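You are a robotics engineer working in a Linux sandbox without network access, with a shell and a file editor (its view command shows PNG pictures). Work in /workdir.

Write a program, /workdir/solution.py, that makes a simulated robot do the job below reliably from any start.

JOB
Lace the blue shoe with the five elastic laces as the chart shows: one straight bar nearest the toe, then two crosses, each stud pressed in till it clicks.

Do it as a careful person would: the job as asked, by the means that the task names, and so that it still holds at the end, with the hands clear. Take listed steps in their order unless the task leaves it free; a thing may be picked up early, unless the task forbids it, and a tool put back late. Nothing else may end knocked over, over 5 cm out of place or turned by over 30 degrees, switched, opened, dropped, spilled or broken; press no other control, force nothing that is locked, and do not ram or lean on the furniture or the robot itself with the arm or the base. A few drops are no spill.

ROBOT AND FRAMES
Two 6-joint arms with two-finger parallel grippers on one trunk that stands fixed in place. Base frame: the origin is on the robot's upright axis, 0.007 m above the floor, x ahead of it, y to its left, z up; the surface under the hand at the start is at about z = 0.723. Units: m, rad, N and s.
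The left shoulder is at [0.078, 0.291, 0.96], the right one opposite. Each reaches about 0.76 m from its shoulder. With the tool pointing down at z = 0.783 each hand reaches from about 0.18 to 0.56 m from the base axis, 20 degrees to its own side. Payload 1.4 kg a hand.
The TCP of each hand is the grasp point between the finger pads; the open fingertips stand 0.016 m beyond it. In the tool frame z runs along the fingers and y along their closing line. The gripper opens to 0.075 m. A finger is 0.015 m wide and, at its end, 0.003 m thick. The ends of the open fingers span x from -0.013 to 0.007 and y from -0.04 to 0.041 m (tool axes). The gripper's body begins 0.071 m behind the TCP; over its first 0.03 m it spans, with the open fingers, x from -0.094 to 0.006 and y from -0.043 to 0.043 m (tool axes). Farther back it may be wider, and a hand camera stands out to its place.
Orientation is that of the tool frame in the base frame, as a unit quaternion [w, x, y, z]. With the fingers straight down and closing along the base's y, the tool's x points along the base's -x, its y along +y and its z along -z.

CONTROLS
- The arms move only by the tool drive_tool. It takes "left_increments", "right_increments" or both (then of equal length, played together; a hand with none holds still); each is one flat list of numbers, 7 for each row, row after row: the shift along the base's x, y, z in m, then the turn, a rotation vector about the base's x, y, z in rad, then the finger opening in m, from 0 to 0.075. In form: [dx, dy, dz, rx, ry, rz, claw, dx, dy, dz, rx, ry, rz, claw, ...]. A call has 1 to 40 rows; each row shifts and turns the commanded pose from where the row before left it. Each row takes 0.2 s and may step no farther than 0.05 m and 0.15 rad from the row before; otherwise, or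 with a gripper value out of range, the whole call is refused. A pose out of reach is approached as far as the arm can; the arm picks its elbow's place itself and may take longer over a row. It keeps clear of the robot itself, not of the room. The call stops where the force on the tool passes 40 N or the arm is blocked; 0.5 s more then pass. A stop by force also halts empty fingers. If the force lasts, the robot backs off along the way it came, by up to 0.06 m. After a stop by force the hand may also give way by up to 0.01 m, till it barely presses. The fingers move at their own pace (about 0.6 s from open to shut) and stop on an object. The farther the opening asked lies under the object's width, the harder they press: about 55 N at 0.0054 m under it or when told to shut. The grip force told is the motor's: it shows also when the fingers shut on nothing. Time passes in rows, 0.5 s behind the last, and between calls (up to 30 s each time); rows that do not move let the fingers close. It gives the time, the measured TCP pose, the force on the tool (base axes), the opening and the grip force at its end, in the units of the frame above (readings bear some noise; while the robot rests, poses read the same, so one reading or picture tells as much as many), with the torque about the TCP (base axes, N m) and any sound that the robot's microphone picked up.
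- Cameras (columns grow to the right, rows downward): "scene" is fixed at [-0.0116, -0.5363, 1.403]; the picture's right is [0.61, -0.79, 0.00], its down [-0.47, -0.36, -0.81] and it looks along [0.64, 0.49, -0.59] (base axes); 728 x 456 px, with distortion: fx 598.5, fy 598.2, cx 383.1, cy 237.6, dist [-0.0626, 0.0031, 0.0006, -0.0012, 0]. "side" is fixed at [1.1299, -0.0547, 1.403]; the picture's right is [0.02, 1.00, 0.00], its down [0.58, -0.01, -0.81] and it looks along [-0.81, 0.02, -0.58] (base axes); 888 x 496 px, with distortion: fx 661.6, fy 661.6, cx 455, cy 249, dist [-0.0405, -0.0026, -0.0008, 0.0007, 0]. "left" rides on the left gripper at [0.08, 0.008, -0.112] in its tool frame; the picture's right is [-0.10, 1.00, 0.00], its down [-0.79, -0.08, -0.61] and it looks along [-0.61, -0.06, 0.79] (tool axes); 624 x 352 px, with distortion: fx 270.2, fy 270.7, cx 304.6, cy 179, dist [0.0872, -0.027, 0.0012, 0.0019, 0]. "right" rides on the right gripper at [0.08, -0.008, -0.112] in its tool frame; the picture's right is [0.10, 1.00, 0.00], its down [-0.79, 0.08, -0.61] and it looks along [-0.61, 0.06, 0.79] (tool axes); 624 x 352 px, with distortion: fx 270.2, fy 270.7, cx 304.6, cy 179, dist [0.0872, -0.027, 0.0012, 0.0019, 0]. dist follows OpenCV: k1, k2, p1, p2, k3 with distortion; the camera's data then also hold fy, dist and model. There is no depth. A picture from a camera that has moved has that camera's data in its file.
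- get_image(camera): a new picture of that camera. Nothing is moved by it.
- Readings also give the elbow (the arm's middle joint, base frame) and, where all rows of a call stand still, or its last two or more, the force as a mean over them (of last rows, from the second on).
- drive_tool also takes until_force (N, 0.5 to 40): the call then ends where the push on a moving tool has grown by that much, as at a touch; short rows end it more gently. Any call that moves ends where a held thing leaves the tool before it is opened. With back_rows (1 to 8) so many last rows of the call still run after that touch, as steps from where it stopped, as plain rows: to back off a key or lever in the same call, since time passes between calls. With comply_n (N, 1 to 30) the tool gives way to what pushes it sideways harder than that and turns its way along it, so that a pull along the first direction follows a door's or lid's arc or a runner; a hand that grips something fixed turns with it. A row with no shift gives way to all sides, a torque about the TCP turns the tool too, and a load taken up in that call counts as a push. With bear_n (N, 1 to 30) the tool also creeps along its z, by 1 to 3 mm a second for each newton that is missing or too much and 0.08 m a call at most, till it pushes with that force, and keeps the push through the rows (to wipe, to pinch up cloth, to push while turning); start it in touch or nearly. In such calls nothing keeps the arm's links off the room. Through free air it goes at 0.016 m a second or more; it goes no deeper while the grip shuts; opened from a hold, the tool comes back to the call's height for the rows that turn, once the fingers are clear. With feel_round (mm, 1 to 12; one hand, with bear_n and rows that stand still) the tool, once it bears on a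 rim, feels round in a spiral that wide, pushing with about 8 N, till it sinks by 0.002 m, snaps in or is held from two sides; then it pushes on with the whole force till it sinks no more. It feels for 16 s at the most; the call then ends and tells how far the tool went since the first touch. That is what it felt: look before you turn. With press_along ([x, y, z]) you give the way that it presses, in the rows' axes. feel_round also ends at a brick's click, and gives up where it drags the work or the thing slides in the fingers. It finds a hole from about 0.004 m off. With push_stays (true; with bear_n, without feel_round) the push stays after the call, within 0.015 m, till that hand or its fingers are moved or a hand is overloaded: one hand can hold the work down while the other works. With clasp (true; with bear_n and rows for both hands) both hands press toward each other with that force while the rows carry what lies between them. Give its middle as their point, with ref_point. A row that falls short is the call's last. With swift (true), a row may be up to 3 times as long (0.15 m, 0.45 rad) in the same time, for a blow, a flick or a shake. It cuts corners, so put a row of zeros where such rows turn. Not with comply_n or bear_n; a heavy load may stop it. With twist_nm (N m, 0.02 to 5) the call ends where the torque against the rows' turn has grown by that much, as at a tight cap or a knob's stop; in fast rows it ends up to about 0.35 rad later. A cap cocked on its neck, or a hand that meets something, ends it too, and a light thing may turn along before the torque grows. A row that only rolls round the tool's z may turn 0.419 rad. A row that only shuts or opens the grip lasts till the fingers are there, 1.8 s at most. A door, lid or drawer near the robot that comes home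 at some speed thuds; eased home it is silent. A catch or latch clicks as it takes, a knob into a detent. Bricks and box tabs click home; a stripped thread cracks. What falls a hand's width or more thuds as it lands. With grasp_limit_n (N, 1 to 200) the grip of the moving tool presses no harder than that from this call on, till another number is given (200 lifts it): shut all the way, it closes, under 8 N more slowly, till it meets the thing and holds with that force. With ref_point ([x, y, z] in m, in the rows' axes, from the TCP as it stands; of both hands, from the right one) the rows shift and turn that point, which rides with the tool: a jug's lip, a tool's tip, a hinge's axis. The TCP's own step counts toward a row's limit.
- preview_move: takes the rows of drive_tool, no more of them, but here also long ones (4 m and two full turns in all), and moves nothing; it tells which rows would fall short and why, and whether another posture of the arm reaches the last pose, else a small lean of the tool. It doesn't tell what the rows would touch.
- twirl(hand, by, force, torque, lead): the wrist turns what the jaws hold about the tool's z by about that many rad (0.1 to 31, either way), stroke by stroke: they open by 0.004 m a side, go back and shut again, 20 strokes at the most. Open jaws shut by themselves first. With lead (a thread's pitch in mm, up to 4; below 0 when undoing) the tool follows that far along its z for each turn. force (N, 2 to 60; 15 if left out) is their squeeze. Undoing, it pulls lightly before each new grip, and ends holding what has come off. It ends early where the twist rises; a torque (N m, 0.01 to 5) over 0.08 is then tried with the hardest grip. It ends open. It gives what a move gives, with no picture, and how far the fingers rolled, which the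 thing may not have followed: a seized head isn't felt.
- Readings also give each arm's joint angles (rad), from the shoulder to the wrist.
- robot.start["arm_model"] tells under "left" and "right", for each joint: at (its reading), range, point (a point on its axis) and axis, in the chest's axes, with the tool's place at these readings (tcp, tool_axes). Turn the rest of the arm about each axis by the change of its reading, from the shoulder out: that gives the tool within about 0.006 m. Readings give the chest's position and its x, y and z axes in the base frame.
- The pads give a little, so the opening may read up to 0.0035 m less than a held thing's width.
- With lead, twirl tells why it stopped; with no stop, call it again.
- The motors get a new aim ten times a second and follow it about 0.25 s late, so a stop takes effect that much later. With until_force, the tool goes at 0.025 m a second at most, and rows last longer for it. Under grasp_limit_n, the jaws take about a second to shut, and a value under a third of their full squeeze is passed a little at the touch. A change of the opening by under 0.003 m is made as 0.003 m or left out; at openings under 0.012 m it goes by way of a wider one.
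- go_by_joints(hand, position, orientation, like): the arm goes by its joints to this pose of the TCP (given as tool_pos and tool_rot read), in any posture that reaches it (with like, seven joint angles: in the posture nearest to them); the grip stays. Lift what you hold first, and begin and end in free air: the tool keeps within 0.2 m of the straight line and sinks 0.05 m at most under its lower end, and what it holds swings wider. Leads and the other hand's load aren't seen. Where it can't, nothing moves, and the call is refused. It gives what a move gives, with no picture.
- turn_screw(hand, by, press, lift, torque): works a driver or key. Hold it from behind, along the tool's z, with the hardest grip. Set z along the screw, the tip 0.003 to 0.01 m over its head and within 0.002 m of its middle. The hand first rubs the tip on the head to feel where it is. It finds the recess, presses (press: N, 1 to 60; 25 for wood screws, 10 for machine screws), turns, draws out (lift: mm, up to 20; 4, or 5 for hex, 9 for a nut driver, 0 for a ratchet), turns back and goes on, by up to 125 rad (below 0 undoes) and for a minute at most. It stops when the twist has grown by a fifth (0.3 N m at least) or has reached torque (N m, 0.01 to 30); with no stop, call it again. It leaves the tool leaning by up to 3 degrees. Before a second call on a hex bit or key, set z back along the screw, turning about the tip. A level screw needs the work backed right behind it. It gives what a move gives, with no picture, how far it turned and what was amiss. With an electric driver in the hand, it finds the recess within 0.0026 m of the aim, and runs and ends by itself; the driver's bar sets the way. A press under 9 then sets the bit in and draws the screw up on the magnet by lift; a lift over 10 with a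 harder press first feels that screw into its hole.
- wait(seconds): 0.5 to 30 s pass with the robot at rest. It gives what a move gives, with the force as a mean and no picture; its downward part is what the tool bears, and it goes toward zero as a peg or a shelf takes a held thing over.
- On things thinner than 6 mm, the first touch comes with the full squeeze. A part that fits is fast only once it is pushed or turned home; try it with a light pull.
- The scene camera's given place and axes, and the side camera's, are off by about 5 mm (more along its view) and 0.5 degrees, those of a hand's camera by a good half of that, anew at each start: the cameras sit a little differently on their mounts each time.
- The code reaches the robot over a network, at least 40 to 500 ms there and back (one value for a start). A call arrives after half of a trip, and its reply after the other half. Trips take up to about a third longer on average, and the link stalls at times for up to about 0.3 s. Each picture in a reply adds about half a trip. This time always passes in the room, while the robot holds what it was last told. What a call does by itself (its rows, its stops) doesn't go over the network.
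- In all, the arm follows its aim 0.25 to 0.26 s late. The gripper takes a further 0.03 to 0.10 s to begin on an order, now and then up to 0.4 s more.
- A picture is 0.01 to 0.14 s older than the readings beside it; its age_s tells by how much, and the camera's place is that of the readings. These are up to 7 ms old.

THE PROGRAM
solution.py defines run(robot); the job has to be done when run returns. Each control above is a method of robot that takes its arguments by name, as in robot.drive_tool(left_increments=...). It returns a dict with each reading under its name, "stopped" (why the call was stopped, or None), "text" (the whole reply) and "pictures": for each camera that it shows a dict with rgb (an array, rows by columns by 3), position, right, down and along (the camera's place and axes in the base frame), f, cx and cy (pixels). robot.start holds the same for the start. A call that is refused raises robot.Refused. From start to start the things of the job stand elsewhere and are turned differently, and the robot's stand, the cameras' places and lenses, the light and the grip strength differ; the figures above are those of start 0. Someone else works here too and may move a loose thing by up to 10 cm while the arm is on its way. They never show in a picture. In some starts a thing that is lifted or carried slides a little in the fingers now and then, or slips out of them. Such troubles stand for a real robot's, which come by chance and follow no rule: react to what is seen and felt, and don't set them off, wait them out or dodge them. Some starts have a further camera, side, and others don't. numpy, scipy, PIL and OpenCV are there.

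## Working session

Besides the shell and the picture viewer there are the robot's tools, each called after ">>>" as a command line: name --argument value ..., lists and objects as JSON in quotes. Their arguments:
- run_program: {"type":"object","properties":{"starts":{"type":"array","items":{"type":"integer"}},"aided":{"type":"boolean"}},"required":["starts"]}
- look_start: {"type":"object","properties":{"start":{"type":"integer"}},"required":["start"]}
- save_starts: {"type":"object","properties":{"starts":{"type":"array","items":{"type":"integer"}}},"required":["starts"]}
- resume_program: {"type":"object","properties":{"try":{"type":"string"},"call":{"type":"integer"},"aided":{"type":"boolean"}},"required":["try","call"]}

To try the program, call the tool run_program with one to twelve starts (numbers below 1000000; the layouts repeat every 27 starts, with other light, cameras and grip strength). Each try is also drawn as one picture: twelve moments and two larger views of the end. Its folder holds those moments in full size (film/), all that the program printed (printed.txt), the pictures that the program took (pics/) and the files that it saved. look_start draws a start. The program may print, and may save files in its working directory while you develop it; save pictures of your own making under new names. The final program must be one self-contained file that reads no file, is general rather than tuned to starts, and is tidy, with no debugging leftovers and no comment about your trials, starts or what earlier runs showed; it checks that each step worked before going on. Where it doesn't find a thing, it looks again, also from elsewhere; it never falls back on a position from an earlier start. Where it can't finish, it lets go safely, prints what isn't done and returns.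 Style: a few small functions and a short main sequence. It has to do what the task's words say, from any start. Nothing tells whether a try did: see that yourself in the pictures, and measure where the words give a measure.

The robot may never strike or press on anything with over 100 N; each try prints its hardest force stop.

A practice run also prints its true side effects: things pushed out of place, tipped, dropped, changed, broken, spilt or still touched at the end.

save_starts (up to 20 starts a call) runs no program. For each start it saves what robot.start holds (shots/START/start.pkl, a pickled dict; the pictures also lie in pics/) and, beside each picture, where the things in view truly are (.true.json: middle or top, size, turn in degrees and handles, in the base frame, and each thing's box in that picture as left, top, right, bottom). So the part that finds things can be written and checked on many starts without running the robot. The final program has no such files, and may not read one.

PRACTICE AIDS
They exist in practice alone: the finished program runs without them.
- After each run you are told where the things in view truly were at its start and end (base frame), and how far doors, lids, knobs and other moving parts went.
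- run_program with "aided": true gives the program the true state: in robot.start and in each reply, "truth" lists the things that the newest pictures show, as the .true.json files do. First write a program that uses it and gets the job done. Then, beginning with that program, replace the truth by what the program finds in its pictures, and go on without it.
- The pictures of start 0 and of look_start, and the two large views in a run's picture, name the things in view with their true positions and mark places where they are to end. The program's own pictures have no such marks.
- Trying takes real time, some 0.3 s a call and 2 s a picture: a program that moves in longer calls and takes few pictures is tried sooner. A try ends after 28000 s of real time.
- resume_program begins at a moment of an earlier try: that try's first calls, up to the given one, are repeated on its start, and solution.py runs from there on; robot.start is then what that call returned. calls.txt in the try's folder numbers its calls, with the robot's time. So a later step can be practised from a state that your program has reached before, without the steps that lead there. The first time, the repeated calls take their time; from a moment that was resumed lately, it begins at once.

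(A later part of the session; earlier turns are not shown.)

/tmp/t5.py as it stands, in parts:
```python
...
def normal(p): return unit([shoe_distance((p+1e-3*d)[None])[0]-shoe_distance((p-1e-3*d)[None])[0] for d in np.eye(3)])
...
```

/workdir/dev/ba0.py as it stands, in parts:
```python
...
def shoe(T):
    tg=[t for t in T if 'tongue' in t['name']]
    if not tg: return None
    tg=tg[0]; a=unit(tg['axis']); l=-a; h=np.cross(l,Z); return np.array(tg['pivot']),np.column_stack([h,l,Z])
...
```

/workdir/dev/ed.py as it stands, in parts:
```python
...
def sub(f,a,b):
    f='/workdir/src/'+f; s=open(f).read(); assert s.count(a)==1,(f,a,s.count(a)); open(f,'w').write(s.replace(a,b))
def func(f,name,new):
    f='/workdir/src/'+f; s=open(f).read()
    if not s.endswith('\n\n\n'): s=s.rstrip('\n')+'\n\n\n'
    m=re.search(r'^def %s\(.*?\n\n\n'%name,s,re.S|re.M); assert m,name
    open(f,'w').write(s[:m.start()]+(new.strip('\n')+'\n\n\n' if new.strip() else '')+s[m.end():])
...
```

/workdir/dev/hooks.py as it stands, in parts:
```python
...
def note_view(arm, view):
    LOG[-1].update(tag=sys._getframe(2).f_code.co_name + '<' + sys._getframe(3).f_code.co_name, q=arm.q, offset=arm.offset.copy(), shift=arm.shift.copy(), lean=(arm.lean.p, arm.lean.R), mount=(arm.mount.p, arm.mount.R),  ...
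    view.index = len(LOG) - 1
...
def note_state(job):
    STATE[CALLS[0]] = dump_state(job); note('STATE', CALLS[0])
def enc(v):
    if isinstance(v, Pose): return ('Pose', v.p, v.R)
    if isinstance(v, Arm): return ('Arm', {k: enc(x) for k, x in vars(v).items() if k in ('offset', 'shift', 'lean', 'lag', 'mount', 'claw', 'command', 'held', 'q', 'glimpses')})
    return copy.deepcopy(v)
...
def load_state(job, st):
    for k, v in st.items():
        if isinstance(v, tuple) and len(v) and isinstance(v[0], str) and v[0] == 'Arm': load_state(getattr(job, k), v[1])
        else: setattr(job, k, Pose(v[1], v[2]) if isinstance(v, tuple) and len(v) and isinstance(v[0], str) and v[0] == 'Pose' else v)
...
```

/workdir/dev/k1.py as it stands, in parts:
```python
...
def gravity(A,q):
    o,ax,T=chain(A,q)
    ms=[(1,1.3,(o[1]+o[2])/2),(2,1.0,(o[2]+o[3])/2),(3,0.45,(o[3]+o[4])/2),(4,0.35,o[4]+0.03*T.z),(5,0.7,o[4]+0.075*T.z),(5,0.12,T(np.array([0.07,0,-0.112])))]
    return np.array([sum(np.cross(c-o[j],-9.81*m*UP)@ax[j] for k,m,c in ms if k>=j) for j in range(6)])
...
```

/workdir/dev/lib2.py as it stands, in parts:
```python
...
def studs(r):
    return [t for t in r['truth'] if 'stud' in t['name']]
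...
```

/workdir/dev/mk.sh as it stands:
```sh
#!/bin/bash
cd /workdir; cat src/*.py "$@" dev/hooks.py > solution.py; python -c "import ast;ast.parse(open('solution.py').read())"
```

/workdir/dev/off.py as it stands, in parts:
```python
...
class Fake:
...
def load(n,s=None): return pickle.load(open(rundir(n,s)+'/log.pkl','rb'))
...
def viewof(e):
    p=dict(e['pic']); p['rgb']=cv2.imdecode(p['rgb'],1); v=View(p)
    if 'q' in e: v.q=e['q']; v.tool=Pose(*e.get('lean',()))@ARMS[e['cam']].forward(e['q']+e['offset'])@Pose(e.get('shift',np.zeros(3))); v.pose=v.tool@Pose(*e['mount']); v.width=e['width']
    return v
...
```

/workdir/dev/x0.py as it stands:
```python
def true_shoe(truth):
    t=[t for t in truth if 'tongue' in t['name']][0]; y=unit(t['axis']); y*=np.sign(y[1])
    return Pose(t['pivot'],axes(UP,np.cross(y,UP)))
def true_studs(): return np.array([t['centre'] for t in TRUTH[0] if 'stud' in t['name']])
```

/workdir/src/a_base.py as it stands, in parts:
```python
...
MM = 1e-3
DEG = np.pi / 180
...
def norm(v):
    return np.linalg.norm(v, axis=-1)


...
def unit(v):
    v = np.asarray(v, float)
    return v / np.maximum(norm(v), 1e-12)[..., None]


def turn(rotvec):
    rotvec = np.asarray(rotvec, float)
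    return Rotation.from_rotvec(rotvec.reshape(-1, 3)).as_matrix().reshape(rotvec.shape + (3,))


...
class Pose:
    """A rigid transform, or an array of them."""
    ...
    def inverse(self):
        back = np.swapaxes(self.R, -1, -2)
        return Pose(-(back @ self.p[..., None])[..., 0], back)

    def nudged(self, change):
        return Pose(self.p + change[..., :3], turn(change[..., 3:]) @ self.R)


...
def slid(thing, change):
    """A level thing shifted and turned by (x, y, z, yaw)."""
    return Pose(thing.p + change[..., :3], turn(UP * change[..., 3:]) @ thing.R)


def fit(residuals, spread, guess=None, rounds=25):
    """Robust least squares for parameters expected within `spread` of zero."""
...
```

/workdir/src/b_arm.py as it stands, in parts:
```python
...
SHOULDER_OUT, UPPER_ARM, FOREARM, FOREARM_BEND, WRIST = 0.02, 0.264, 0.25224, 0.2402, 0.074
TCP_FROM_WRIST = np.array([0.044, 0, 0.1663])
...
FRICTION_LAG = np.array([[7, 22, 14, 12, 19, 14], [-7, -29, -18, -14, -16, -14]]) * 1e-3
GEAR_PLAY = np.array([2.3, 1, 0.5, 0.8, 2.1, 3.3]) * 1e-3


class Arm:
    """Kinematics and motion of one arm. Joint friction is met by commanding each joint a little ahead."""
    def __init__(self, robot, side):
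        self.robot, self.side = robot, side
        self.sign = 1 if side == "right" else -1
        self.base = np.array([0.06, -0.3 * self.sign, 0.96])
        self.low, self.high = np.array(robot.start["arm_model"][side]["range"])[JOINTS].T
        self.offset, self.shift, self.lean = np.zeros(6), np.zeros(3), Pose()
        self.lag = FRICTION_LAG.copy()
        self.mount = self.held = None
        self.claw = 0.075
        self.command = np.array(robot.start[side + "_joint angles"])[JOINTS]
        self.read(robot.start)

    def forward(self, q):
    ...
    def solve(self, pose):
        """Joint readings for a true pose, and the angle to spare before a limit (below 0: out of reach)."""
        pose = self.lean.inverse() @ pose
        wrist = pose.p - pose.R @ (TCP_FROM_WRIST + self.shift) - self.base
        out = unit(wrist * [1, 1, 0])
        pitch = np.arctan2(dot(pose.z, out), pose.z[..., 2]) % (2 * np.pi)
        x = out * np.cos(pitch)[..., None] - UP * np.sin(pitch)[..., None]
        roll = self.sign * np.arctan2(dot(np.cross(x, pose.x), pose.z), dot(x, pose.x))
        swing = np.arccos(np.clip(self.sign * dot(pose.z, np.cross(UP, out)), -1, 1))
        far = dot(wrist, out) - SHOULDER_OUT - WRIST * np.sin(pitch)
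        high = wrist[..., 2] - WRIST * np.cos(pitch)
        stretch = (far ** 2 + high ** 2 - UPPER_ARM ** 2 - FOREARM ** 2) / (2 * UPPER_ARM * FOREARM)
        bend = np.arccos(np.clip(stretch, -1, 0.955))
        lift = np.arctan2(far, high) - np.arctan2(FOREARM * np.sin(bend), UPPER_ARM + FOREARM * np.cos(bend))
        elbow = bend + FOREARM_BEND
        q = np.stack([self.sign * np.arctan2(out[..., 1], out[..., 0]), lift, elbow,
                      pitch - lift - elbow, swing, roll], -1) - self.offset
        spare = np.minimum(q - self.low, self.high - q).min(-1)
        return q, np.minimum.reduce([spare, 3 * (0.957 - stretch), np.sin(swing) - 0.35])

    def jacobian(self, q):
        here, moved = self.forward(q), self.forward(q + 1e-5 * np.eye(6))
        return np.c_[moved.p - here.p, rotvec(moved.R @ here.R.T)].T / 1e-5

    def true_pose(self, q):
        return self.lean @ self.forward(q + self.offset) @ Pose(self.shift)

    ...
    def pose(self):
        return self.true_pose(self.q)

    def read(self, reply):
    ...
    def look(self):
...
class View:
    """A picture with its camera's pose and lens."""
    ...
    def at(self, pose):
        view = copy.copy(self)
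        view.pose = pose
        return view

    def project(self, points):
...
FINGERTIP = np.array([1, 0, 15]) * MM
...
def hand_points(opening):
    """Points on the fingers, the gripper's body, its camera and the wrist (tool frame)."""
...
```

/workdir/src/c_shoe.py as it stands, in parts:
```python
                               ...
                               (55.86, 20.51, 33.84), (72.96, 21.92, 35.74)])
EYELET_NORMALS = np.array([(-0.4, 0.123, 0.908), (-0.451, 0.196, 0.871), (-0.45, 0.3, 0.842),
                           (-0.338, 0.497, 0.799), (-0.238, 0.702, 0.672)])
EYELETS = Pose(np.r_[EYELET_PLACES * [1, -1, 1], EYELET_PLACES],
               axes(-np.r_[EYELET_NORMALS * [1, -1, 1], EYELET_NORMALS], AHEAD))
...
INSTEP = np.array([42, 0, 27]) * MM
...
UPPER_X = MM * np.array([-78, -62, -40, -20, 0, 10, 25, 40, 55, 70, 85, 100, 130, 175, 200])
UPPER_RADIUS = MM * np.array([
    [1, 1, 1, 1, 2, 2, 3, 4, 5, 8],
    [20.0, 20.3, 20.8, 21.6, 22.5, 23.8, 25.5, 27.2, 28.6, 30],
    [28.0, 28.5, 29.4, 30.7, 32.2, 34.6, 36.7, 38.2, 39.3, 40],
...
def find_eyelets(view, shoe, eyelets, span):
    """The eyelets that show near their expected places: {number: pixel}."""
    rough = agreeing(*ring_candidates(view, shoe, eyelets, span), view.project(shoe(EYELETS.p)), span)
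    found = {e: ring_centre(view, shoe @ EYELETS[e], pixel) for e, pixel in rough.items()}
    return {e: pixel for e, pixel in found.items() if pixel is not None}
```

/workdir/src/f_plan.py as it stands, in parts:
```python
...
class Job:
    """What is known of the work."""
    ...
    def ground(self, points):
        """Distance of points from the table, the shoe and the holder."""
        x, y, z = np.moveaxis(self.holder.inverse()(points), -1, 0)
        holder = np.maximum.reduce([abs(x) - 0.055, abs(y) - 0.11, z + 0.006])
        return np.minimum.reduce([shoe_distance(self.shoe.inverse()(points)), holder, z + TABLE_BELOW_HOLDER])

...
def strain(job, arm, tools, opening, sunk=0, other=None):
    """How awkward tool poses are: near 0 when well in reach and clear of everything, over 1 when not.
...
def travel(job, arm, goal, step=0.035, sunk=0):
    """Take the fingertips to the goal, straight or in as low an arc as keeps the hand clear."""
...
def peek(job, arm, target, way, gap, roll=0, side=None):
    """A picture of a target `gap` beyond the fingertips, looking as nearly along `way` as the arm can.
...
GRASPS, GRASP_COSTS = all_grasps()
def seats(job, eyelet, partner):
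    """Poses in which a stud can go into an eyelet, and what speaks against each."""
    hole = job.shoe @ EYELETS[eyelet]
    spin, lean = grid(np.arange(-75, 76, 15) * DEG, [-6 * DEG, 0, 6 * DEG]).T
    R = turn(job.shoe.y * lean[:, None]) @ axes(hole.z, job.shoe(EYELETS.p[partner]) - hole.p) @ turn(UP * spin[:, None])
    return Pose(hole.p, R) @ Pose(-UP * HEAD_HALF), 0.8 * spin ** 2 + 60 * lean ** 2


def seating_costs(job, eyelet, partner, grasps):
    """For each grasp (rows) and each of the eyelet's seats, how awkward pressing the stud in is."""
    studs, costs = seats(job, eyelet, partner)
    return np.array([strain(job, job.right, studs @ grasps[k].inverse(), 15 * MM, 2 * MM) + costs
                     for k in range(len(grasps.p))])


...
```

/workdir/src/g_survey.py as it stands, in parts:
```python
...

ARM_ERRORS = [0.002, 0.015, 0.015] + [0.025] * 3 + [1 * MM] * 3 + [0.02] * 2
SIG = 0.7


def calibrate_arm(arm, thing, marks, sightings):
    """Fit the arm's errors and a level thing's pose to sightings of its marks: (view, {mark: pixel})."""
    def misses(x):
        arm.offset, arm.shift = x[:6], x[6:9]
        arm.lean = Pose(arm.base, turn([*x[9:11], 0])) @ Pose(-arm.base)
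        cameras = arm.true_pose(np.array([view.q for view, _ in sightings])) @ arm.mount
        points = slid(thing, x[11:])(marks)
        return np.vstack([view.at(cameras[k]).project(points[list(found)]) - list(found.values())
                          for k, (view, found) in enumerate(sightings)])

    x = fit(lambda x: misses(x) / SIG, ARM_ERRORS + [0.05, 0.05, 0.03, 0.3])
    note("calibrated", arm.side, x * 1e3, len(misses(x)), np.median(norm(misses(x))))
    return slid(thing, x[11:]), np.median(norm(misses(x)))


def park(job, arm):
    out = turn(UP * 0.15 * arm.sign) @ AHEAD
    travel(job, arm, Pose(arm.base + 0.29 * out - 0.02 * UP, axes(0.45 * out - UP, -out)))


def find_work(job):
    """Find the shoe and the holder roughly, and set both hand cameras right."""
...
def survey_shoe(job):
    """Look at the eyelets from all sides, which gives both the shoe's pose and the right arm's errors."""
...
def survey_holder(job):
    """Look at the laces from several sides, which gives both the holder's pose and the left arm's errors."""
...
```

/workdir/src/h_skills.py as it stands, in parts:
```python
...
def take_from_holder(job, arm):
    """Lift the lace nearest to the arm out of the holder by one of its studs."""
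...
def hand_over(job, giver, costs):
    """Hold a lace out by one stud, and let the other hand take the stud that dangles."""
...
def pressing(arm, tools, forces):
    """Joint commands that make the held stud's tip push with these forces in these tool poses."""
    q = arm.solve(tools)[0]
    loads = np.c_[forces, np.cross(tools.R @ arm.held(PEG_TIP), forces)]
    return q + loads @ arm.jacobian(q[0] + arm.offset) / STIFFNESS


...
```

```bash
cd /workdir && sed -i 's/^SIG = 0.7/SIG = 2/' src/g_survey.py; cat > /tmp/x.py <<'E'
def wander(job, R, count):
    rng = np.random.default_rng(1); n = 0
    while n < count:
        q = rng.uniform([-0.3, 0.0, 0.8, -1.35, 0.5, -1.7], [0.7, 1.2, 2.8, 1.35, 2.6, 1.7])
        P = R.true_pose(q)
        if not (0.3 < P.p[0] < 0.55 and -0.45 < P.p[1] * R.sign < 0.03 and 0.85 < P.p[2] < 0.98) or P.z[2] > 0.1 or job.ground(P.p[None]) < 0.07: continue
        if strain(job, R, P[None], 0.012, -0.03) > 0.3 or P(hand_points(0.012))[:, 0].min() < 0.2 or P(hand_points(0.012))[:, 0].max() > 0.56: continue
        try: travel(job, R, P, sunk=-0.02)
        except Trouble: continue
        R.look(); n += 1
def wander2(job, R, count):
    rng = np.random.default_rng(2)
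    for n in range(count):
        a = rng.uniform(0.1, 1.2)
        try: peek(job, R, job.shoe(INSTEP + rng.normal(0, 0.025, 3) * [1, 1, 0]), job.shoe.R @ unit([np.tan(a), rng.uniform(-1, 1), -1]), rng.uniform(0.05, 0.08) / np.cos(a) ** 0.7, rng.uniform(-1.6, 1.6))
        except Trouble: continue
def run(robot):
    job = Job(robot)
    find_work(job); survey_holder(job); park(job, job.left); survey_shoe(job); park(job, job.right); note_state(job)
    take_from_holder(job, job.left); wander(job, job.left, 22)
    hand_over(job, job.left, seating_costs(job, 0, 5, GRASPS).min(1) + GRASP_COSTS); note_state(job)
    wander(job, job.right, 22); wander2(job, job.right, 24)
E
dev/mk.sh /tmp/x.py
```

```text
(no output)
```

>>> run_program --starts '[2,4,6,13]' --aided true

```text
start 2: the program ran to its end; ended at 614 s after 216 calls; force stops 0; side effects: elastic b is still touched; picture: runs/026_start2/film.png
truly, at the start (base frame, m): orange elastic lace middle [0.664, 0.247, 0.754]; lace stud middle [0.637, 0.263, 0.754], turned -121.0 degrees; lace stud middle [0.69, 0.231, 0.754], turned 59.0 degrees; orange elastic lace middle [0.642, 0.211, 0.754]; lace stud middle [0.616, 0.227, 0.754], turned -121.0 degrees; lace stud middle [0.669, 0.195, 0.754], turned 59.0 degrees; orange elastic lace middle [0.621, 0.175, 0.754]; lace stud middle [0.594, 0.191, 0.754], turned -121.0 degrees; lace stud middle [0.647, 0.159, 0.754], turned 59.0 degrees; orange elastic lace middle [0.599, 0.139, 0.754]; lace stud middle [0.573, 0.155, 0.754], turned -121.0 degrees; lace stud middle [0.626, 0.123, 0.754], turned 59.0 degrees; orange elastic lace middle [0.578, 0.103, 0.754]; lace stud middle [0.551, 0.118, 0.754], turned -121.0 degrees; lace stud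 middle [0.604, 0.087, 0.754], turned 59.0 degrees; blue shoe tongue middle [0.481, -0.193, 0.838], turned to -6.5 degrees (shut -43.0, open 0.0)
truly, at the end (base frame, m): orange elastic lace middle [0.664, 0.247, 0.754]; lace stud middle [0.637, 0.263, 0.754], turned -121.0 degrees; lace stud middle [0.69, 0.231, 0.754], turned 59.0 degrees; orange elastic lace middle [0.642, 0.211, 0.754]; lace stud middle [0.616, 0.227, 0.754], turned -121.0 degrees; lace stud middle [0.669, 0.195, 0.754], turned 59.0 degrees; orange elastic lace middle [0.621, 0.175, 0.754]; lace stud middle [0.594, 0.19, 0.754], turned -121.0 degrees; lace stud middle [0.647, 0.159, 0.754], turned 59.0 degrees; orange elastic lace middle [0.599, 0.139, 0.754]; lace stud middle [0.573, 0.154, 0.754], turned -121.0 degrees; lace stud middle [0.626, 0.123, 0.754], turned 59.0 degrees; orange elastic lace middle [0.453, -0.232, 0.875]; lace stud middle [0.452, -0.233, 0.846], turned 144.0 degrees; lace stud middle [0.445, -0.239, 0.896], turned -43.0 degrees; blue shoe tongue middle [0.481, -0.193, 0.838], turned to -6.5 degrees (shut -43.0, open 0.0)
truly, parts that move: blue shoe tongue turns from -43 (shut) to 0 (open) degrees: -6.5 at the start, -6.5 to -6.5 on the way, -6.5 at the end

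start 4: the program ran to its end; ended at 599 s after 214 calls; force stops 0; side effects: elastic b is still touched; picture: runs/026_start4/film.png
truly, at the start (base frame, m): orange elastic lace middle [0.565, 0.062, 0.754]; lace stud middle [0.534, 0.061, 0.754], turned -89.0 degrees; lace stud middle [0.596, 0.062, 0.754], turned 91.0 degrees; orange elastic lace middle [0.566, 0.02, 0.754]; lace stud middle [0.535, 0.019, 0.754], turned -89.0 degrees; lace stud middle [0.597, 0.02, 0.754], turned 91.0 degrees; orange elastic lace middle [0.567, -0.022, 0.754]; lace stud middle [0.536, -0.023, 0.754], turned -89.0 degrees; lace stud middle [0.598, -0.022, 0.754], turned 91.0 degrees; orange elastic lace middle [0.568, -0.064, 0.754]; lace stud middle [0.537, -0.065, 0.754], turned -89.0 degrees; lace stud middle [0.599, -0.064, 0.754], turned 91.0 degrees; orange elastic lace middle [0.569, -0.106, 0.754]; lace stud middle [0.538, -0.107, 0.754], turned -89.0 degrees; lace stud middle [0.6, -0.106, 0.754], turned 91.0 degrees; blue shoe tongue middle [0.413, -0.471, 0.838], turned to -6.5 degrees (shut -43.0, open 0.0)
truly, at the end (base frame, m): orange elastic lace middle [0.368, -0.502, 0.873]; lace stud middle [0.37, -0.503, 0.843], turned -115.0 degrees; lace stud middle [0.377, -0.506, 0.896], turned 64.0 degrees; orange elastic lace middle [0.566, 0.02, 0.754]; lace stud middle [0.535, 0.019, 0.754], turned -89.0 degrees; lace stud middle [0.597, 0.02, 0.754], turned 91.0 degrees; orange elastic lace middle [0.567, -0.022, 0.754]; lace stud middle [0.536, -0.023, 0.754], turned -89.0 degrees; lace stud middle [0.598, -0.022, 0.754], turned 91.0 degrees; orange elastic lace middle [0.568, -0.064, 0.754]; lace stud middle [0.537, -0.065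, 0.754], turned -89.0 degrees; lace stud middle [0.599, -0.064, 0.754], turned 91.0 degrees; orange elastic lace middle [0.569, -0.106, 0.754]; lace stud middle [0.538, -0.107, 0.754], turned -89.0 degrees; lace stud middle [0.6, -0.106, 0.754], turned 91.0 degrees; blue shoe tongue middle [0.413, -0.471, 0.838], turned to -6.5 degrees (shut -43.0, open 0.0)
truly, parts that move: blue shoe tongue turns from -43 (shut) to 0 (open) degrees: -6.5 at the start, -6.5 to -6.5 on the way, -6.5 at the end

start 6: the program ran to its end; ended at 586 s after 208 calls; force stops 0; side effects: elastic b is still touched; picture: runs/026_start6/film.png
truly, at the start (base frame, m): orange elastic lace middle [0.601, 0.125, 0.752]; lace stud middle [0.57, 0.128, 0.752], turned -96.0 degrees; lace stud middle [0.632, 0.122, 0.752], turned 84.0 degrees; orange elastic lace middle [0.597, 0.083, 0.752]; lace stud middle [0.566, 0.086, 0.752], turned -96.0 degrees; lace stud middle [0.628, 0.08, 0.752], turned 84.0 degrees; orange elastic lace middle [0.593, 0.042, 0.752]; lace stud middle [0.562, 0.045, 0.752], turned -96.0 degrees; lace stud middle [0.623, 0.038, 0.752], turned 84.0 degrees; orange elastic lace middle [0.588, 0.0, 0.752]; lace stud middle [0.558, 0.003, 0.752], turned -96.0 degrees; lace stud middle [0.619, -0.003, 0.752], turned 84.0 degrees; orange elastic lace middle [0.584, -0.042, 0.752]; lace stud middle [0.553, -0.039, 0.752], turned -96.0 degrees; lace stud middle [0.615, -0.045, 0.752], turned 84.0 degrees; blue shoe tongue middle [0.562, -0.316, 0.836], turned to -6.5 degrees (shut -43.0, open 0.0)
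truly, at the end (base frame, m): orange elastic lace middle [0.533, -0.359, 0.871]; lace stud middle [0.535, -0.36, 0.842], turned -105.0 degrees; lace stud middle [0.541, -0.362, 0.895], turned 68.0 degrees; orange elastic lace middle [0.597, 0.083, 0.752]; lace stud middle [0.566, 0.086, 0.752], turned -96.0 degrees; lace stud middle [0.628, 0.08, 0.752], turned 84.0 degrees; orange elastic lace middle [0.593, 0.042, 0.752]; lace stud middle [0.562, 0.045, 0.752], turned -96.0 degrees; lace stud middle [0.624, 0.038, 0.752], turned 84.0 degrees; orange elastic lace middle [0.588, 0.0, 0.752]; lace stud middle [0.558, 0.003, 0.752], turned -96.0 degrees; lace stud middle [0.619, -0.003, 0.752], turned 84.0 degrees; orange elastic lace middle [0.584, -0.042, 0.752]; lace stud middle [0.553, -0.039, 0.752], turned -96.0 degrees; lace stud middle [0.615, -0.045, 0.752], turned 84.0 degrees; blue shoe tongue middle [0.562, -0.316, 0.836], turned to -6.5 degrees (shut -43.0, open 0.0)
truly, parts that move: blue shoe tongue turns from -43 (shut) to 0 (open) degrees: -6.5 at the start, -6.5 to -6.5 on the way, -6.5 at the end

start 13: the program ran to its end; ended at 623 s after 213 calls; force stops 0; side effects: elastic b is still touched; picture: runs/026_start13/film.png
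truly, at the start (base frame, m): orange elastic lace middle [0.676, 0.137, 0.744]; lace stud middle [0.646, 0.145, 0.744], turned -106.0 degrees; lace stud middle [0.706, 0.128, 0.744], turned 74.0 degrees; orange elastic lace middle [0.665, 0.097, 0.744]; lace stud middle [0.635, 0.105, 0.744], turned -106.0 degrees; lace stud middle [0.694, 0.088, 0.744], turned 74.0 degrees; orange elastic lace middle [0.653, 0.056, 0.744]; lace stud middle [0.623, 0.065, 0.744], turned -106.0 degrees; lace stud middle [0.683, 0.048, 0.744], turned 74.0 degrees; orange elastic lace middle [0.641, 0.016, 0.744]; lace stud middle [0.612, 0.024, 0.744], turned -106.0 degrees; lace stud middle [0.671, 0.007, 0.744], turned 74.0 degrees; orange elastic lace middle [0.63, -0.025, 0.744]; lace stud middle [0.6, -0.016, 0.744], turned -106.0 degrees; lace stud middle [0.659, -0.033, 0.744], turned 74.0 degrees; blue shoe tongue middle [0.519, -0.367, 0.828], turned to -6.5 degrees (shut -43.0, open 0.0)
truly, at the end (base frame, m): orange elastic lace middle [0.484, -0.406, 0.864]; lace stud middle [0.486, -0.407, 0.835], turned -109.0 degrees; lace stud middle [0.493, -0.41, 0.888], turned 65.0 degrees; orange elastic lace middle [0.664, 0.097, 0.744]; lace stud middle [0.634, 0.105, 0.744], turned -106.0 degrees; lace stud middle [0.694, 0.088, 0.744], turned 74.0 degrees; orange elastic lace middle [0.653, 0.056, 0.744]; lace stud middle [0.623, 0.065, 0.744], turned -106.0 degrees; lace stud middle [0.682, 0.048, 0.744], turned 74.0 degrees; orange elastic lace middle [0.641, 0.016, 0.744]; lace stud middle [0.611, 0.025, 0.744], turned -106.0 degrees; lace stud middle [0.671, 0.008, 0.744], turned 74.0 degrees; orange elastic lace middle [0.63, -0.024, 0.744]; lace stud middle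 [0.6, -0.016, 0.744], turned -106.0 degrees; lace stud middle [0.659, -0.033, 0.744], turned 74.0 degrees; blue shoe tongue middle [0.519, -0.367, 0.828], turned to -6.5 degrees (shut -43.0, open 0.0)
truly, parts that move: blue shoe tongue turns from -43 (shut) to 0 (open) degrees: -6.5 at the start, -6.5 to -6.5 on the way, -6.5 at the end
```

```bash
cd /workdir; cat > dev/k2.py <<'E'
__name__='x'; exec(open('/workdir/dev/k1.py').read()); exec(open('/workdir/dev/x0.py').read())
def raw(D,e):
    m=[m for m in D['mov'] if m['call']<e['call'] and m['side']==e['cam']][-1]; lag=m['command']-e['q']; play=np.clip(lag/2,-OLDPLAY,OLDPLAY)
    return e['q']+play,lag-play
OLDPLAY=np.array([2.3, 1, 0.5, 0.8, 2.1, 3.3]) * 1e-3
def collect(runs,s,side):
    job=Job(Fake(s)); D0=load(runs[0],s); load_state(job,D0['state'][min(D0['state'])]); A=getattr(job,side); M=[];V=[]
    for run in runs:
        D=load(run,s)
        for e in D['log']:
            if e['cam']!=side: continue
            q,lag=raw(D,e)
            if re.match(r'wander|run<|peek<wander2',e['tag']):
                tip=A.forward(q)(np.array([0,0,0.016])); S=[t for t in e['truth'] if 'stud' in t['name'] and norm(t['centre']-tip)<0.03]
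                if len(S)==1: M.append((q,lag,S[0]['centre'],S[0]['tilt'],S[0]['yaw']))
            if side=='right' and 'find_work' not in e['tag']:
                v=viewof(e); v.pose=A.true_pose(v.q)@A.mount; f=find_eyelets(v,job.shoe,range(10),14)
                if len(f)>=4: v.rgb=None; V.append((q,lag,vars(v)|{'pose':None,'tool':None},f,e['tag']))
    return dict(M=M,V=V,mount=(A.mount.p,A.mount.R),shoe=(job.shoe.p,job.shoe.R))
out={}
for s,runs in [(1,(19,25)),(2,(26,)),(4,(26,)),(6,(26,)),(13,(26,))]:
    for side in('left','right'): out[s,side]=c=collect(runs,s,side); print(s,side,len(c['M']),len(c['V']))
pickle.dump(out,open('dev/kin.pkl','wb'))
E
python dev/k2.py; cat > dev/k3.py <<'E'
__name__='x'; exec(open('/workdir/dev/k1.py').read()); exec(open('/workdir/dev/x0.py').read())
K=pickle.load(open('dev/kin.pkl','rb'))
class Set:
    def __init__(o,s,side):
        c=K[s,side]; o.s=s; o.side=side; o.A=A=Arm(Fake(s),side); A.mount=Pose(*c['mount']); o.TS=true_shoe(json.load(open(f'shots/{s}/pics/000_scene.true.json'))['things']); o.shoe=Pose(*c['shoe'])
        rows=c['M']+c['V']; o.n=len(c['M']); o.Q=np.array([r[0] for r in rows]); o.L=np.array([r[1] for r in rows]); o.S=np.clip(o.L/0.004,-1,1); o.G=np.array([gravity(A,q) for q in o.Q])
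        o.P=np.array([r[2] for r in c['M']]); o.tilt=np.array([r[3] for r in c['M']]); o.V=[]
        for r in c['V']: v=View.__new__(View); vars(v).update(r[2]); o.V.append((v,r[3],r[4]))
    def model(o,x): return Pose(o.A.base+x[3:6],turn(x[6:9]*[1,1,0]))@Pose(-o.A.base)@o.A.forward(o.Q+x[9:15]+o.S*x[15:21]+o.G*x[21:27])
    def res(o,x,E):
        T=o.model(x); a=(T[:o.n](x[:3]+[0,0,0.016])-o.P)*1e3; t=np.arccos(-(T.R[:o.n]@unit([x[33]*30,x[34]*3,1]))[:,2])/DEG-o.tilt
        C=T[o.n:]@o.A.mount.nudged(x[27:33]); E=o.TS(E)
        b=np.vstack([np.zeros((0,2))]+[v.at(C[k]).project(E[list(f)])-list(f.values()) for k,(v,f,_) in enumerate(o.V)])
        return a,t,b
SP=np.r_[5,0.3,5,[3]*3,[20]*3,[20]*6,[5]*6,[30]*6,[1]*3,[5]*3,30,30]*1e-3
if sys.argv[1:]==['each']:
  for s,side in K:
    if not K[s,side]['M']: continue
    o=Set(s,side); ne=30*(side=='right')
    def R(y): return o.res(y[:35]*SP,EYELETS.p+(y[35:].reshape(10,3)*0.01 if ne else 0))
    def f(y): a,t,b=R(y); return np.r_[a.ravel()/0.33,t/0.4,b.ravel()/0.3,y]
    y=least_squares(f,np.zeros(35+ne),max_nfev=8).x; y=least_squares(f,y,loss='soft_l1',f_scale=2,max_nfev=15).x; x=y[:35]*SP*1e3; a,t,b=R(y)
    np.set_printoptions(precision=1)
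    print(s,side,f'res {a.std():.2f} {t.std():.2f} {np.median(norm(b)) if ne else 0:.2f}','held',x[:3],round(np.arctan(x[33]*.03)/DEG),'base',x[3:8],'off',x[9:15],'\n    play',x[15:21],'grav',x[22:27],'mount',x[27:33])
    if ne: print((y[35:].reshape(10,3)*10).T)
E
python dev/k3.py each
```

```text
1 left 0 0
1 right 70 27
2 left 20 0
2 right 46 32
4 left 22 0
4 right 46 32
6 left 22 0
6 right 45 36
13 left 22 0
13 right 46 35
1 right res 0.36 0.36 0.37 held [ 1.6 -0.1 -2.6] 3 base [ -2.1   2.1  -0.6   0.7 -18.7] off [  6.    3.7   4.  -15.5  22.9 -14.8] 
    play [-3.2 -1.1 -0.4 -1.1 -1.8 -0.3] grav [ 0.9  0.6  4.7 11.7 -6.1] mount [-0.7  0.1 -0.8  0.4  0.3  0.4]
[[ 0.1 -0.3 -0.7 -1.1 -0.7  0.3  0.  -0.6 -1.1 -1.3]
 [ 0.2  0.2  0.2  0.1  0.3  0.1 -0.1 -0.1 -0.2 -0.4]
 [ 1.9  2.4  2.9  3.4  3.5  1.5  2.   2.7  3.3  3.9]]
2 left res 0.53 0.29 0.00 held [ 1.2 -0.1  1.3] 36 base [24.2  2.8 -2.4 -1.5 -8.2] off [ 3.  -3.   6.4 91.6 -5.9 41.1] 
    play [-4.  -4.5 -1.4 -2.7 -1.7  4.2] grav [ 0.9  1.2  7.7 15.1  1.2] mount [-0.  0.  0. -0.  0.  0.]
2 right res 0.48 0.35 0.40 held [ 2.1 -0.2 -1.7] 9 base [ 10.8  -0.7  -3.5  -0.2 -15.3] off [  9.8 -17.2  11.   29.6  23.6  21. ] 
    play [-2.5 -2.2 -1.  -1.9 -0.  -0. ] grav [ 1.7  1.   8.2 16.1  4.2] mount [-1.5  1.3 -0.4  7.8  4.7  0.1]
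[[ 0.1 -0.4 -0.9 -1.5 -1.9  0.2 -0.3 -0.6 -1.1 -1.5]
 [ 0.9  0.9  1.   0.9  1.   0.6  0.5  0.6  0.4  0.5]
 [ 2.3  3.   3.6  4.3  5.1  1.9  2.6  3.2  3.5  4.5]]
4 left res 0.27 0.36 0.00 held [ 1.8 -0.2  0.8] 37 base [ -9.4   0.4   2.6  -5.2 -12.7] off [ 12.4   3.8   2.  -47.2  42.1  54.3] 
    play [-3.5 -0.7 -0.2 -0.1 -2.3  3.9] grav [ 0.6  1.3  7.9 13.9 25.7] mount [-0. -0.  0.  0. -0.  0.]
4 right res 0.41 0.37 0.44 held [-1.7 -0.3  2.7] 9 base [  4.7  -0.4  -2.3   1.9 -10.4] off [  5.4 -11.1  -1.8  15.2  18.8  50. ] 
    play [-3.6 -1.7 -0.9 -1.8 -2.3 -1.5] grav [ 1.4  1.5  6.   6.8 21.2] mount [-1.7  1.3 -1.   8.5  4.4  1.7]
[[-0.2 -0.7 -1.1 -1.6 -2.   0.  -0.6 -1.1 -1.5 -1.8]
 [-0.2 -0.3 -0.3 -0.3 -0.5 -0.6 -0.7 -0.7 -0.8 -0.9]
 [ 2.6  3.3  3.7  4.2  5.1  2.1  2.8  3.2  3.7  4.4]]
6 left res 0.36 0.29 0.00 held [0.7 0.1 0.7] 34 base [-11.5   1.3  -0.2   1.    0.6] off [ -2.1 -18.5   1.9 -51.4 -17.  -13.6] 
    play [-3.  -0.5 -0.7 -0.4 -3.   2.2] grav [ 1.   0.5  6.3 12.8 23.7] mount [ 0.  0.  0. -0. -0.  0.]
6 right res 0.38 0.39 0.34 held [-1.4 -0.2  1.8] 3 base [ -9.   -3.4   1.5   0.7 -20.3] off [ -0.7  22.3  -9.8 -33.2  -4.3  70.7] 
    play [-3.  -1.3 -0.4  0.3 -1.8 -1.8] grav [ 0.4  0.9  3.5  6.2 -8.1] mount [-1.   1.  -1.8  6.5  2.6  1.4]
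[[ 0.3 -0.  -0.3 -0.7 -0.7  0.7  0.4 -0.  -0.5 -0.8]
 [-0.1 -0.2 -0.2 -0.3 -0.2 -0.2 -0.3 -0.5 -0.6 -0.7]
 [ 1.8  2.4  2.8  3.3  3.7  1.4  1.9  2.4  2.9  3.7]]
13 left res 0.28 0.28 0.00 held [ 2.7 -0.1 -0.1] 36 base [ 17.4  -0.   -3.8   3.7 -20.4] off [12.1 -1.7 18.8 58.7 27.3 12.6] 
    play [-3.6 -2.4 -0.4  0.1 -2.2 -0.6] grav [ 1.1 -0.5  7.5  5.7 17. ] mount [-0.  0.  0.  0. -0.  0.]
13 right res 0.40 0.29 0.34 held [-0.2  0.1  1.7] -1 base [  2.6  -1.3  -2.7   0.4 -19.3] off [ 0.1 -5.7  4.1  1.7 -2.  20.3] 
    play [-3.2 -1.4 -0.4 -0.9 -2.  -2.3] grav [ 1.3  1.4  5.   5.5 -5. ] mount [-1.3  0.1 -1.  -0.9  2.   0.4]
[[ 0.4 -0.2 -0.5 -0.9 -1.1  0.5  0.1 -0.4 -0.9 -1.2]
 [ 0.3  0.3  0.3  0.2  0.3  0.1 -0.  -0.1 -0.2 -0.2]
 [ 2.7  3.4  3.8  4.3  4.7  2.3  2.7  3.4  3.9  4.6]]
```

```bash
cd /workdir && cat > /tmp/t12.py <<'E'
import sys; sys.argv=['']; exec(open('/workdir/dev/k3.py').read())
sets=[Set(s,'right') for s in (1,2,4,6,13)]; Y=np.zeros((5,35)); E=EYELETS.p+[0,0,0.003]
def f(o,y,E): a,t,b=o.res(y*SP,E); return np.r_[a.ravel()/0.33,t/0.4,b.ravel()/0.45,y]
for it in range(7):
    Js=[];rs=[]
    for i,o in enumerate(sets):
        r=f(o,Y[i],E); J=np.zeros((len(r),175+30))
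        for j in range(35): J[:,35*i+j]=(f(o,Y[i]+1e-4*np.eye(35)[j],E)-r)/1e-4
        for j in range(30): J[:,175+j]=(f(o,Y[i],E+1e-6*np.eye(30)[j].reshape(10,3))-r)/1e-3
        Js.append(J); rs.append(r)
    J=np.vstack(Js); r=np.concatenate(rs); w=(1+r**2/4)**-0.5 if it>1 else 1+0*r
    d=-np.linalg.solve(J.T@(J*w[:,None]),J.T@(w*r)); Y+=d[:175].reshape(5,35); E=E+d[175:].reshape(10,3)*1e-3
np.set_printoptions(precision=2); print(r.std()); print((E*1e3).T); print(((E-EYELETS.p)*1e3).T); X=Y*SP; print(X[:,27:33]*1e3); print(X[:,15:27].mean(0)*1e3, X[:,6:8].T*1e3)
for o,x in zip(sets,X): print('tip moved by mount change',((o.A.mount.nudged(x[27:33])@o.A.mount.inverse())(FINGERTIP)-FINGERTIP)*1e3)
np.savez('dev/kin.npz',X=X,E=E)
E
python /tmp/t12.py
```

```text
1.3332370355376768
[[  8.65  24.08  39.4   54.75  71.73   8.89  24.34  39.55  54.85  71.66]
 [-21.66 -21.58 -21.22 -20.39 -21.74  21.84  21.62  21.25  20.22  21.57]
 [ 12.64  20.92  29.37  37.67  40.04  12.25  20.44  29.03  37.27  39.93]]
[[ 0.18 -0.28 -0.67 -1.11 -1.23  0.42 -0.02 -0.52 -1.01 -1.3 ]
 [ 0.19  0.17  0.16  0.12  0.18 -0.01 -0.13 -0.13 -0.29 -0.35]
 [ 2.17  2.83  3.29  3.83  4.3   1.78  2.35  2.95  3.43  4.19]]
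[[-0.67 -0.   -0.75  0.41 -0.18  0.1 ]
 [-1.43  0.97 -0.46  7.38  5.17 -1.29]
 [-1.4   1.15 -0.9   7.07  3.68  2.76]
 [-1.13  1.27 -1.77  7.49  2.31  1.52]
 [-1.14  0.06 -0.69 -0.94  1.67  0.52]]
[-3.14 -1.49 -0.56 -1.02 -1.66 -1.24 -0.    1.14  0.99  5.81  9.86  0.38] [[  0.34  -1.08   2.93   1.03   0.82]
 [-20.09 -16.51 -14.45 -22.29 -17.26]]
tip moved by mount change [-0.69 -0.06 -0.76]
tip moved by mount change [-0.77  0.15  0.03]
tip moved by mount change [-0.97  0.05 -0.54]
tip moved by mount change [-0.86  0.24 -1.54]
tip moved by mount change [-0.93  0.14 -0.56]
```

```bash
cd /workdir && python - <<'E'
exec(open('dev/ed.py').read())
import numpy as np
from scipy.spatial.transform import Rotation
src=open('src/a_base.py').read()+open('src/c_shoe.py').read(); g={}; exec(src,g)
E=np.load('dev/kin.npz')['E']; P=(E[:5]*[1,-1,1]+E[5:])/2*1e3
N=g['EYELET_NORMALS']@Rotation.from_rotvec([0,-0.035,0]).as_matrix().T
s=open('src/c_shoe.py').read()
t=lambda A,f:[ '('+', '.join(f%v for v in r)+')' for r in A]
p=t(P,'%.2f'); n=t(N,'%.2f')
s=re.sub(r'EYELET_PLACES = .*?\]\)\n',f'EYELET_PLACES = MM * np.array([{", ".join(p[:3])},\n                               {", ".join(p[3:])}])\n',s,1,re.S)
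s=re.sub(r'EYELET_NORMALS = .*?\]\)\n',f'EYELET_NORMALS = np.array([{", ".join(n[:3])},\n                           {", ".join(n[3:])}])\n',s,1,re.S)
R=g['UPPER_RADIUS']*1e3; X=g['UPPER_X']*1e3; ang=np.radians(np.arange(10)*10)
R[1:-1]+=(2.0+0.035*(X[1:-1,None]-8))*np.cos(ang)
rows=',\n'.join('    ['+', '.join('%d'%round(v) for v in r)+']' for r in R)
s=re.sub(r'UPPER_RADIUS = MM.*?\]\]\)\n',f'UPPER_RADIUS = MM * np.array([\n{rows}])\n',s,1,re.S)
open('src/c_shoe.py','w').write(s)
sub('b_arm.py','GEAR_PLAY = np.array([2.3, 1, 0.5, 0.8, 2.1, 3.3]) * 1e-3\n','''GEAR_PLAY = np.array([3.1, 1.5, 0.6, 1, 1.8, 1.2]) * 1e-3


def sag(q):
    """How far the arm's weight bends each joint beyond its reading."""
    _, lift, elbow, wrist, swing, _ = np.moveaxis(q, -1, 0)
    pitch = lift + elbow + wrist
    fore = 5.2 * np.sin(lift + elbow - FOREARM_BEND) + 1.7 * np.sin(pitch)
    return 1e-3 * np.stack([0 * lift, 9 * np.sin(lift) + fore, fore, 10 * np.sin(pitch),
                            -6.5 * np.cos(pitch) * np.cos(swing), 0 * lift], -1)
''')
sub('b_arm.py','self.offset, self.shift, self.lean = np.zeros(6), np.zeros(3), Pose()','self.set_errors(np.zeros(14))')
sub('b_arm.py','''        pose = self.lean.inverse() @ pose
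        wrist = pose.p - pose.R @ (TCP_FROM_WRIST + self.shift) - self.base
''','''        pose = self.stand.inverse() @ pose @ self.hand.inverse()
        wrist = pose.p - pose.R @ TCP_FROM_WRIST - self.base
''')
sub('b_arm.py','''swing, roll], -1) - self.offset
''','''swing, roll], -1)
        q -= self.offset + sag(q - self.offset)
''')
sub('b_arm.py','return self.lean @ self.forward(q + self.offset) @ Pose(self.shift)','''return self.stand @ self.forward(q + self.offset + sag(q)) @ self.hand

    def set_errors(self, errors):
        """Take on the joints' offsets (6), the hand's own (6) and the lean of the arm's base (2)."""
        self.offset = errors[:6]
        self.hand = Pose(MM * np.array([-0.8, 0, -0.7])).nudged(errors[6:12])
        self.stand = Pose(R=turn([errors[12], errors[13] - 0.017, 0]))
        middle = np.array([0, 0.5, 1.7, 1.1, np.pi / 2, 0])
        self.stand += self.forward(middle).p - self.true_pose(middle).p''')
func('g_survey.py','calibrate_arm','''
def calibrate_arm(arm, thing, marks, sightings):
    """Fit the arm's errors and a level thing's pose to sightings of its marks: (view, {mark: pixel})."""
    def misses(x):
        arm.set_errors(x[4:])
        cameras = arm.true_pose(np.array([view.q for view, _ in sightings])) @ arm.mount
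        points = slid(thing, x[:4])(marks)
        return np.vstack([view.at(cameras[k]).project(points[list(found)]) - list(found.values())
                          for k, (view, found) in enumerate(sightings)])

    x = fit(lambda x: misses(x) / SIG, [0.05, 0.05, 0.03, 0.3] + ARM_ERRORS)
    note("calibrated", arm.side, x * 1e3, len(misses(x)), np.median(norm(misses(x))))
    return slid(thing, x[:4]), np.median(norm(misses(x)))
''')
sub('g_survey.py','ARM_ERRORS = [0.002, 0.015, 0.015] + [0.025] * 3 + [1 * MM] * 3 + [0.02] * 2','ARM_ERRORS = [0.002, 0.012, 0.009, 0.045, 0.025, 0.04] + [0.5 * MM] * 3 + [0.004] * 3 + [0.003, 0.005]')
sub('h_skills.py','arm.jacobian(q[0] + arm.offset)','arm.jacobian(q[0] + arm.offset)')
E
sed -i "s/('offset', 'shift', 'lean', 'lag'/('offset', 'stand', 'hand', 'lag'/; s/offset=arm.offset.copy(), shift=arm.shift.copy(), lean=(arm.lean.p, arm.lean.R), /tool=(arm.pose.p, arm.pose.R), /" dev/hooks.py
sed -i "s/v.tool=Pose(\*e.get('lean',()))@/v.tool=Pose(*e['tool']) if 'tool' in e else Pose(*e.get('lean',()))@/" dev/off.py
cat > /tmp/t13.py <<'E'
import sys; sys.argv=['']; exec(open('/workdir/dev/k3.py').read())
def note(*a): pass
Z=np.load('dev/kin.npz'); np.set_printoptions(precision=1)
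sets=[Set(s,'right') for s in (1,2,4,6,13)]; rng=np.random.default_rng(0)
for o,x in zip(sets,Z['X']):
    o.x=x; job=Job(Fake(o.s)); job.shoe=o.TS; job.holder=Pose([0.6,0.3,o.TS.p[2]-0.059]); job.left.q=np.array([-0.3,0,1.5,1,1.5,0]); T=[]
    for e,p in [(0,5),(5,0),(2,6),(6,2),(7,1),(1,7),(4,8),(8,4),(9,3),(3,9)]:
        k=rng.integers(len(GRASPS.p),size=80); c=seating_costs(job,e,p,GRASPS[k]); studs,_=seats(job,e,p)
        T+=[job.right.solve(studs[c[i].argmin()]@GRASPS[k[i]].inverse())[0] for i in range(80) if c[i].min()<1]
    o.T=np.array(T); G=np.array([gravity(o.A,q) for q in o.T])
    o.true=Pose(o.A.base+x[3:6],turn(x[6:9]*[1,1,0]))@Pose(-o.A.base)@o.A.forward(o.T+x[9:15]+G*x[21:27])@o.A.mount.nudged(x[27:33])@o.A.mount.inverse()
    for (v,f,_),q,l in zip(o.V,o.Q[o.n:],o.L[o.n:]): v.q=q-np.clip(l,-GEAR_PLAY,GEAR_PLAY)
def ev(o,S):
    shoe,miss=calibrate_arm(o.A,o.shoe,EYELETS.p,S)
    r=(shoe.inverse()(o.A.true_pose(o.T)(FINGERTIP))-o.TS.inverse()(o.true(FINGERTIP)))*1e3
    return r,miss,(shoe.p-o.TS.p)*1e3
if 1:
  for SIG in (0.7,1.5,3):
    for name in ('survey','all'):
        print(SIG,name)
        for o in sets:
            r,miss,d=ev(o,[(v,f) for v,f,t in o.V if name=='all' or 'survey' in t]); print('   ',o.s,len(r),r.mean(0),r.std(0),'max',norm(r).max().round(1),'px',miss.round(2),'shoe',d)
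E
python /tmp/t13.py
```

```text
0.7 survey
    1 398 [-1.4 -0.2  0.6] [0.9 0.7 0.9] max 4.7 px 0.23 shoe [-1.4  0.2 -0.4]
    2 382 [-0.4 -0.2 -0.3] [0.7 0.5 0.5] max 2.4 px 0.56 shoe [-0.8  1.  -1.3]
    4 441 [-1.6  0.1  0.5] [0.9 0.7 0.5] max 5.0 px 0.55 shoe [-3.1  0.1 -0.7]
    6 358 [ 1.   0.1 -0.1] [0.7 0.4 0.5] max 3.5 px 0.37 shoe [-2.1 -0.2 -0. ]
    13 390 [-0.4 -0.2  0. ] [0.3 0.3 0.2] max 1.6 px 0.22 shoe [-1.1  0.1 -1. ]
0.7 all
    1 398 [ 0.1 -0.2  0.1] [0.2 0.3 0.2] max 0.9 px 0.43 shoe [-1.9  0.3 -0.3]
    2 382 [-0.1 -0.1 -0.1] [0.3 0.2 0.3] max 1.2 px 0.53 shoe [-0.4  1.  -0.7]
    4 441 [-0.5  0.1  0.1] [0.4 0.3 0.1] max 1.9 px 0.61 shoe [-3.3 -0.3 -1.2]
    6 358 [ 0.8 -0.1 -0.6] [0.4 0.5 0.4] max 2.4 px 0.56 shoe [-2.5 -0.5  0.5]
    13 390 [ 0.   0.  -0.2] [0.1 0.1 0.2] max 0.9 px 0.37 shoe [-1.4  0.2 -0.3]
1.5 survey
    1 398 [-1.  -0.2  0.6] [0.6 0.4 0.6] max 3.2 px 0.33 shoe [-1.4  0.  -0.6]
    2 382 [-0.2 -0.1 -0.4] [0.6 0.5 0.5] max 2.2 px 0.59 shoe [-0.9  0.9 -1.4]
    4 441 [-1.   0.1  0.3] [0.6 0.6 0.4] max 3.4 px 0.56 shoe [-3.1 -0.  -0.7]
    6 358 [0.4 0.2 0.2] [0.5 0.3 0.5] max 2.1 px 0.45 shoe [-1.6 -0.4 -0.1]
    13 390 [-0.3 -0.1  0.1] [0.3 0.3 0.3] max 1.2 px 0.25 shoe [-1.2 -0.  -1.2]
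1.5 all
    1 398 [ 0.1 -0.2  0.1] [0.2 0.2 0.2] max 0.9 px 0.45 shoe [-1.9  0.2 -0.4]
    2 382 [-0.1 -0.1 -0.1] [0.3 0.2 0.3] max 1.2 px 0.54 shoe [-0.5  0.9 -0.8]
    4 441 [-0.5  0.1  0.1] [0.3 0.3 0.2] max 1.7 px 0.63 shoe [-3.2 -0.3 -0.9]
    6 358 [ 0.7 -0.1 -0.5] [0.4 0.5 0.3] max 2.1 px 0.58 shoe [-2.2 -0.6  0.5]
    13 390 [ 0.   0.  -0.2] [0.1 0.1 0.2] max 0.9 px 0.39 shoe [-1.4  0.  -0.6]
3 survey
    1 398 [-0.3 -0.2  0.4] [0.3 0.2 0.3] max 1.4 px 0.49 shoe [-1.5  0.1 -0.8]
    2 382 [ 0.1 -0.1 -0.4] [0.7 0.6 0.6] max 2.6 px 0.61 shoe [-1.1  0.8 -1.7]
    4 441 [-0.6  0.   0.1] [0.7 0.6 0.4] max 2.8 px 0.65 shoe [-3.3 -0.2 -0.8]
    6 358 [-0.5  0.3  0.7] [0.8 0.5 0.7] max 2.4 px 0.57 shoe [-0.6 -0.7  0. ]
    13 390 [-0.1 -0.1  0.1] [0.4 0.4 0.4] max 1.4 px 0.27 shoe [-1.3 -0.1 -1.1]
3 all
    1 398 [ 0.1 -0.2  0.2] [0.1 0.2 0.2] max 1.1 px 0.48 shoe [-1.8  0.2 -0.5]
    2 382 [-0.1 -0.2  0. ] [0.3 0.2 0.3] max 1.2 px 0.59 shoe [-0.6  1.  -1.2]
    4 441 [-0.4  0.1  0.1] [0.3 0.3 0.2] max 1.6 px 0.64 shoe [-3.1 -0.3 -0.9]
    6 358 [ 0.5 -0.1 -0.3] [0.3 0.3 0.2] max 1.6 px 0.62 shoe [-1.7 -0.5  0.7]
    13 390 [ 0.1  0.  -0.1] [0.1 0.1 0.3] max 1.1 px 0.39 shoe [-1.4 -0.1 -0.8]<stdin>:10: DeprecationWarning: 'count' is passed as positional argument
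<stdin>:11: DeprecationWarning: 'count' is passed as positional argument
<stdin>:15: DeprecationWarning: 'count' is passed as positional argument
```

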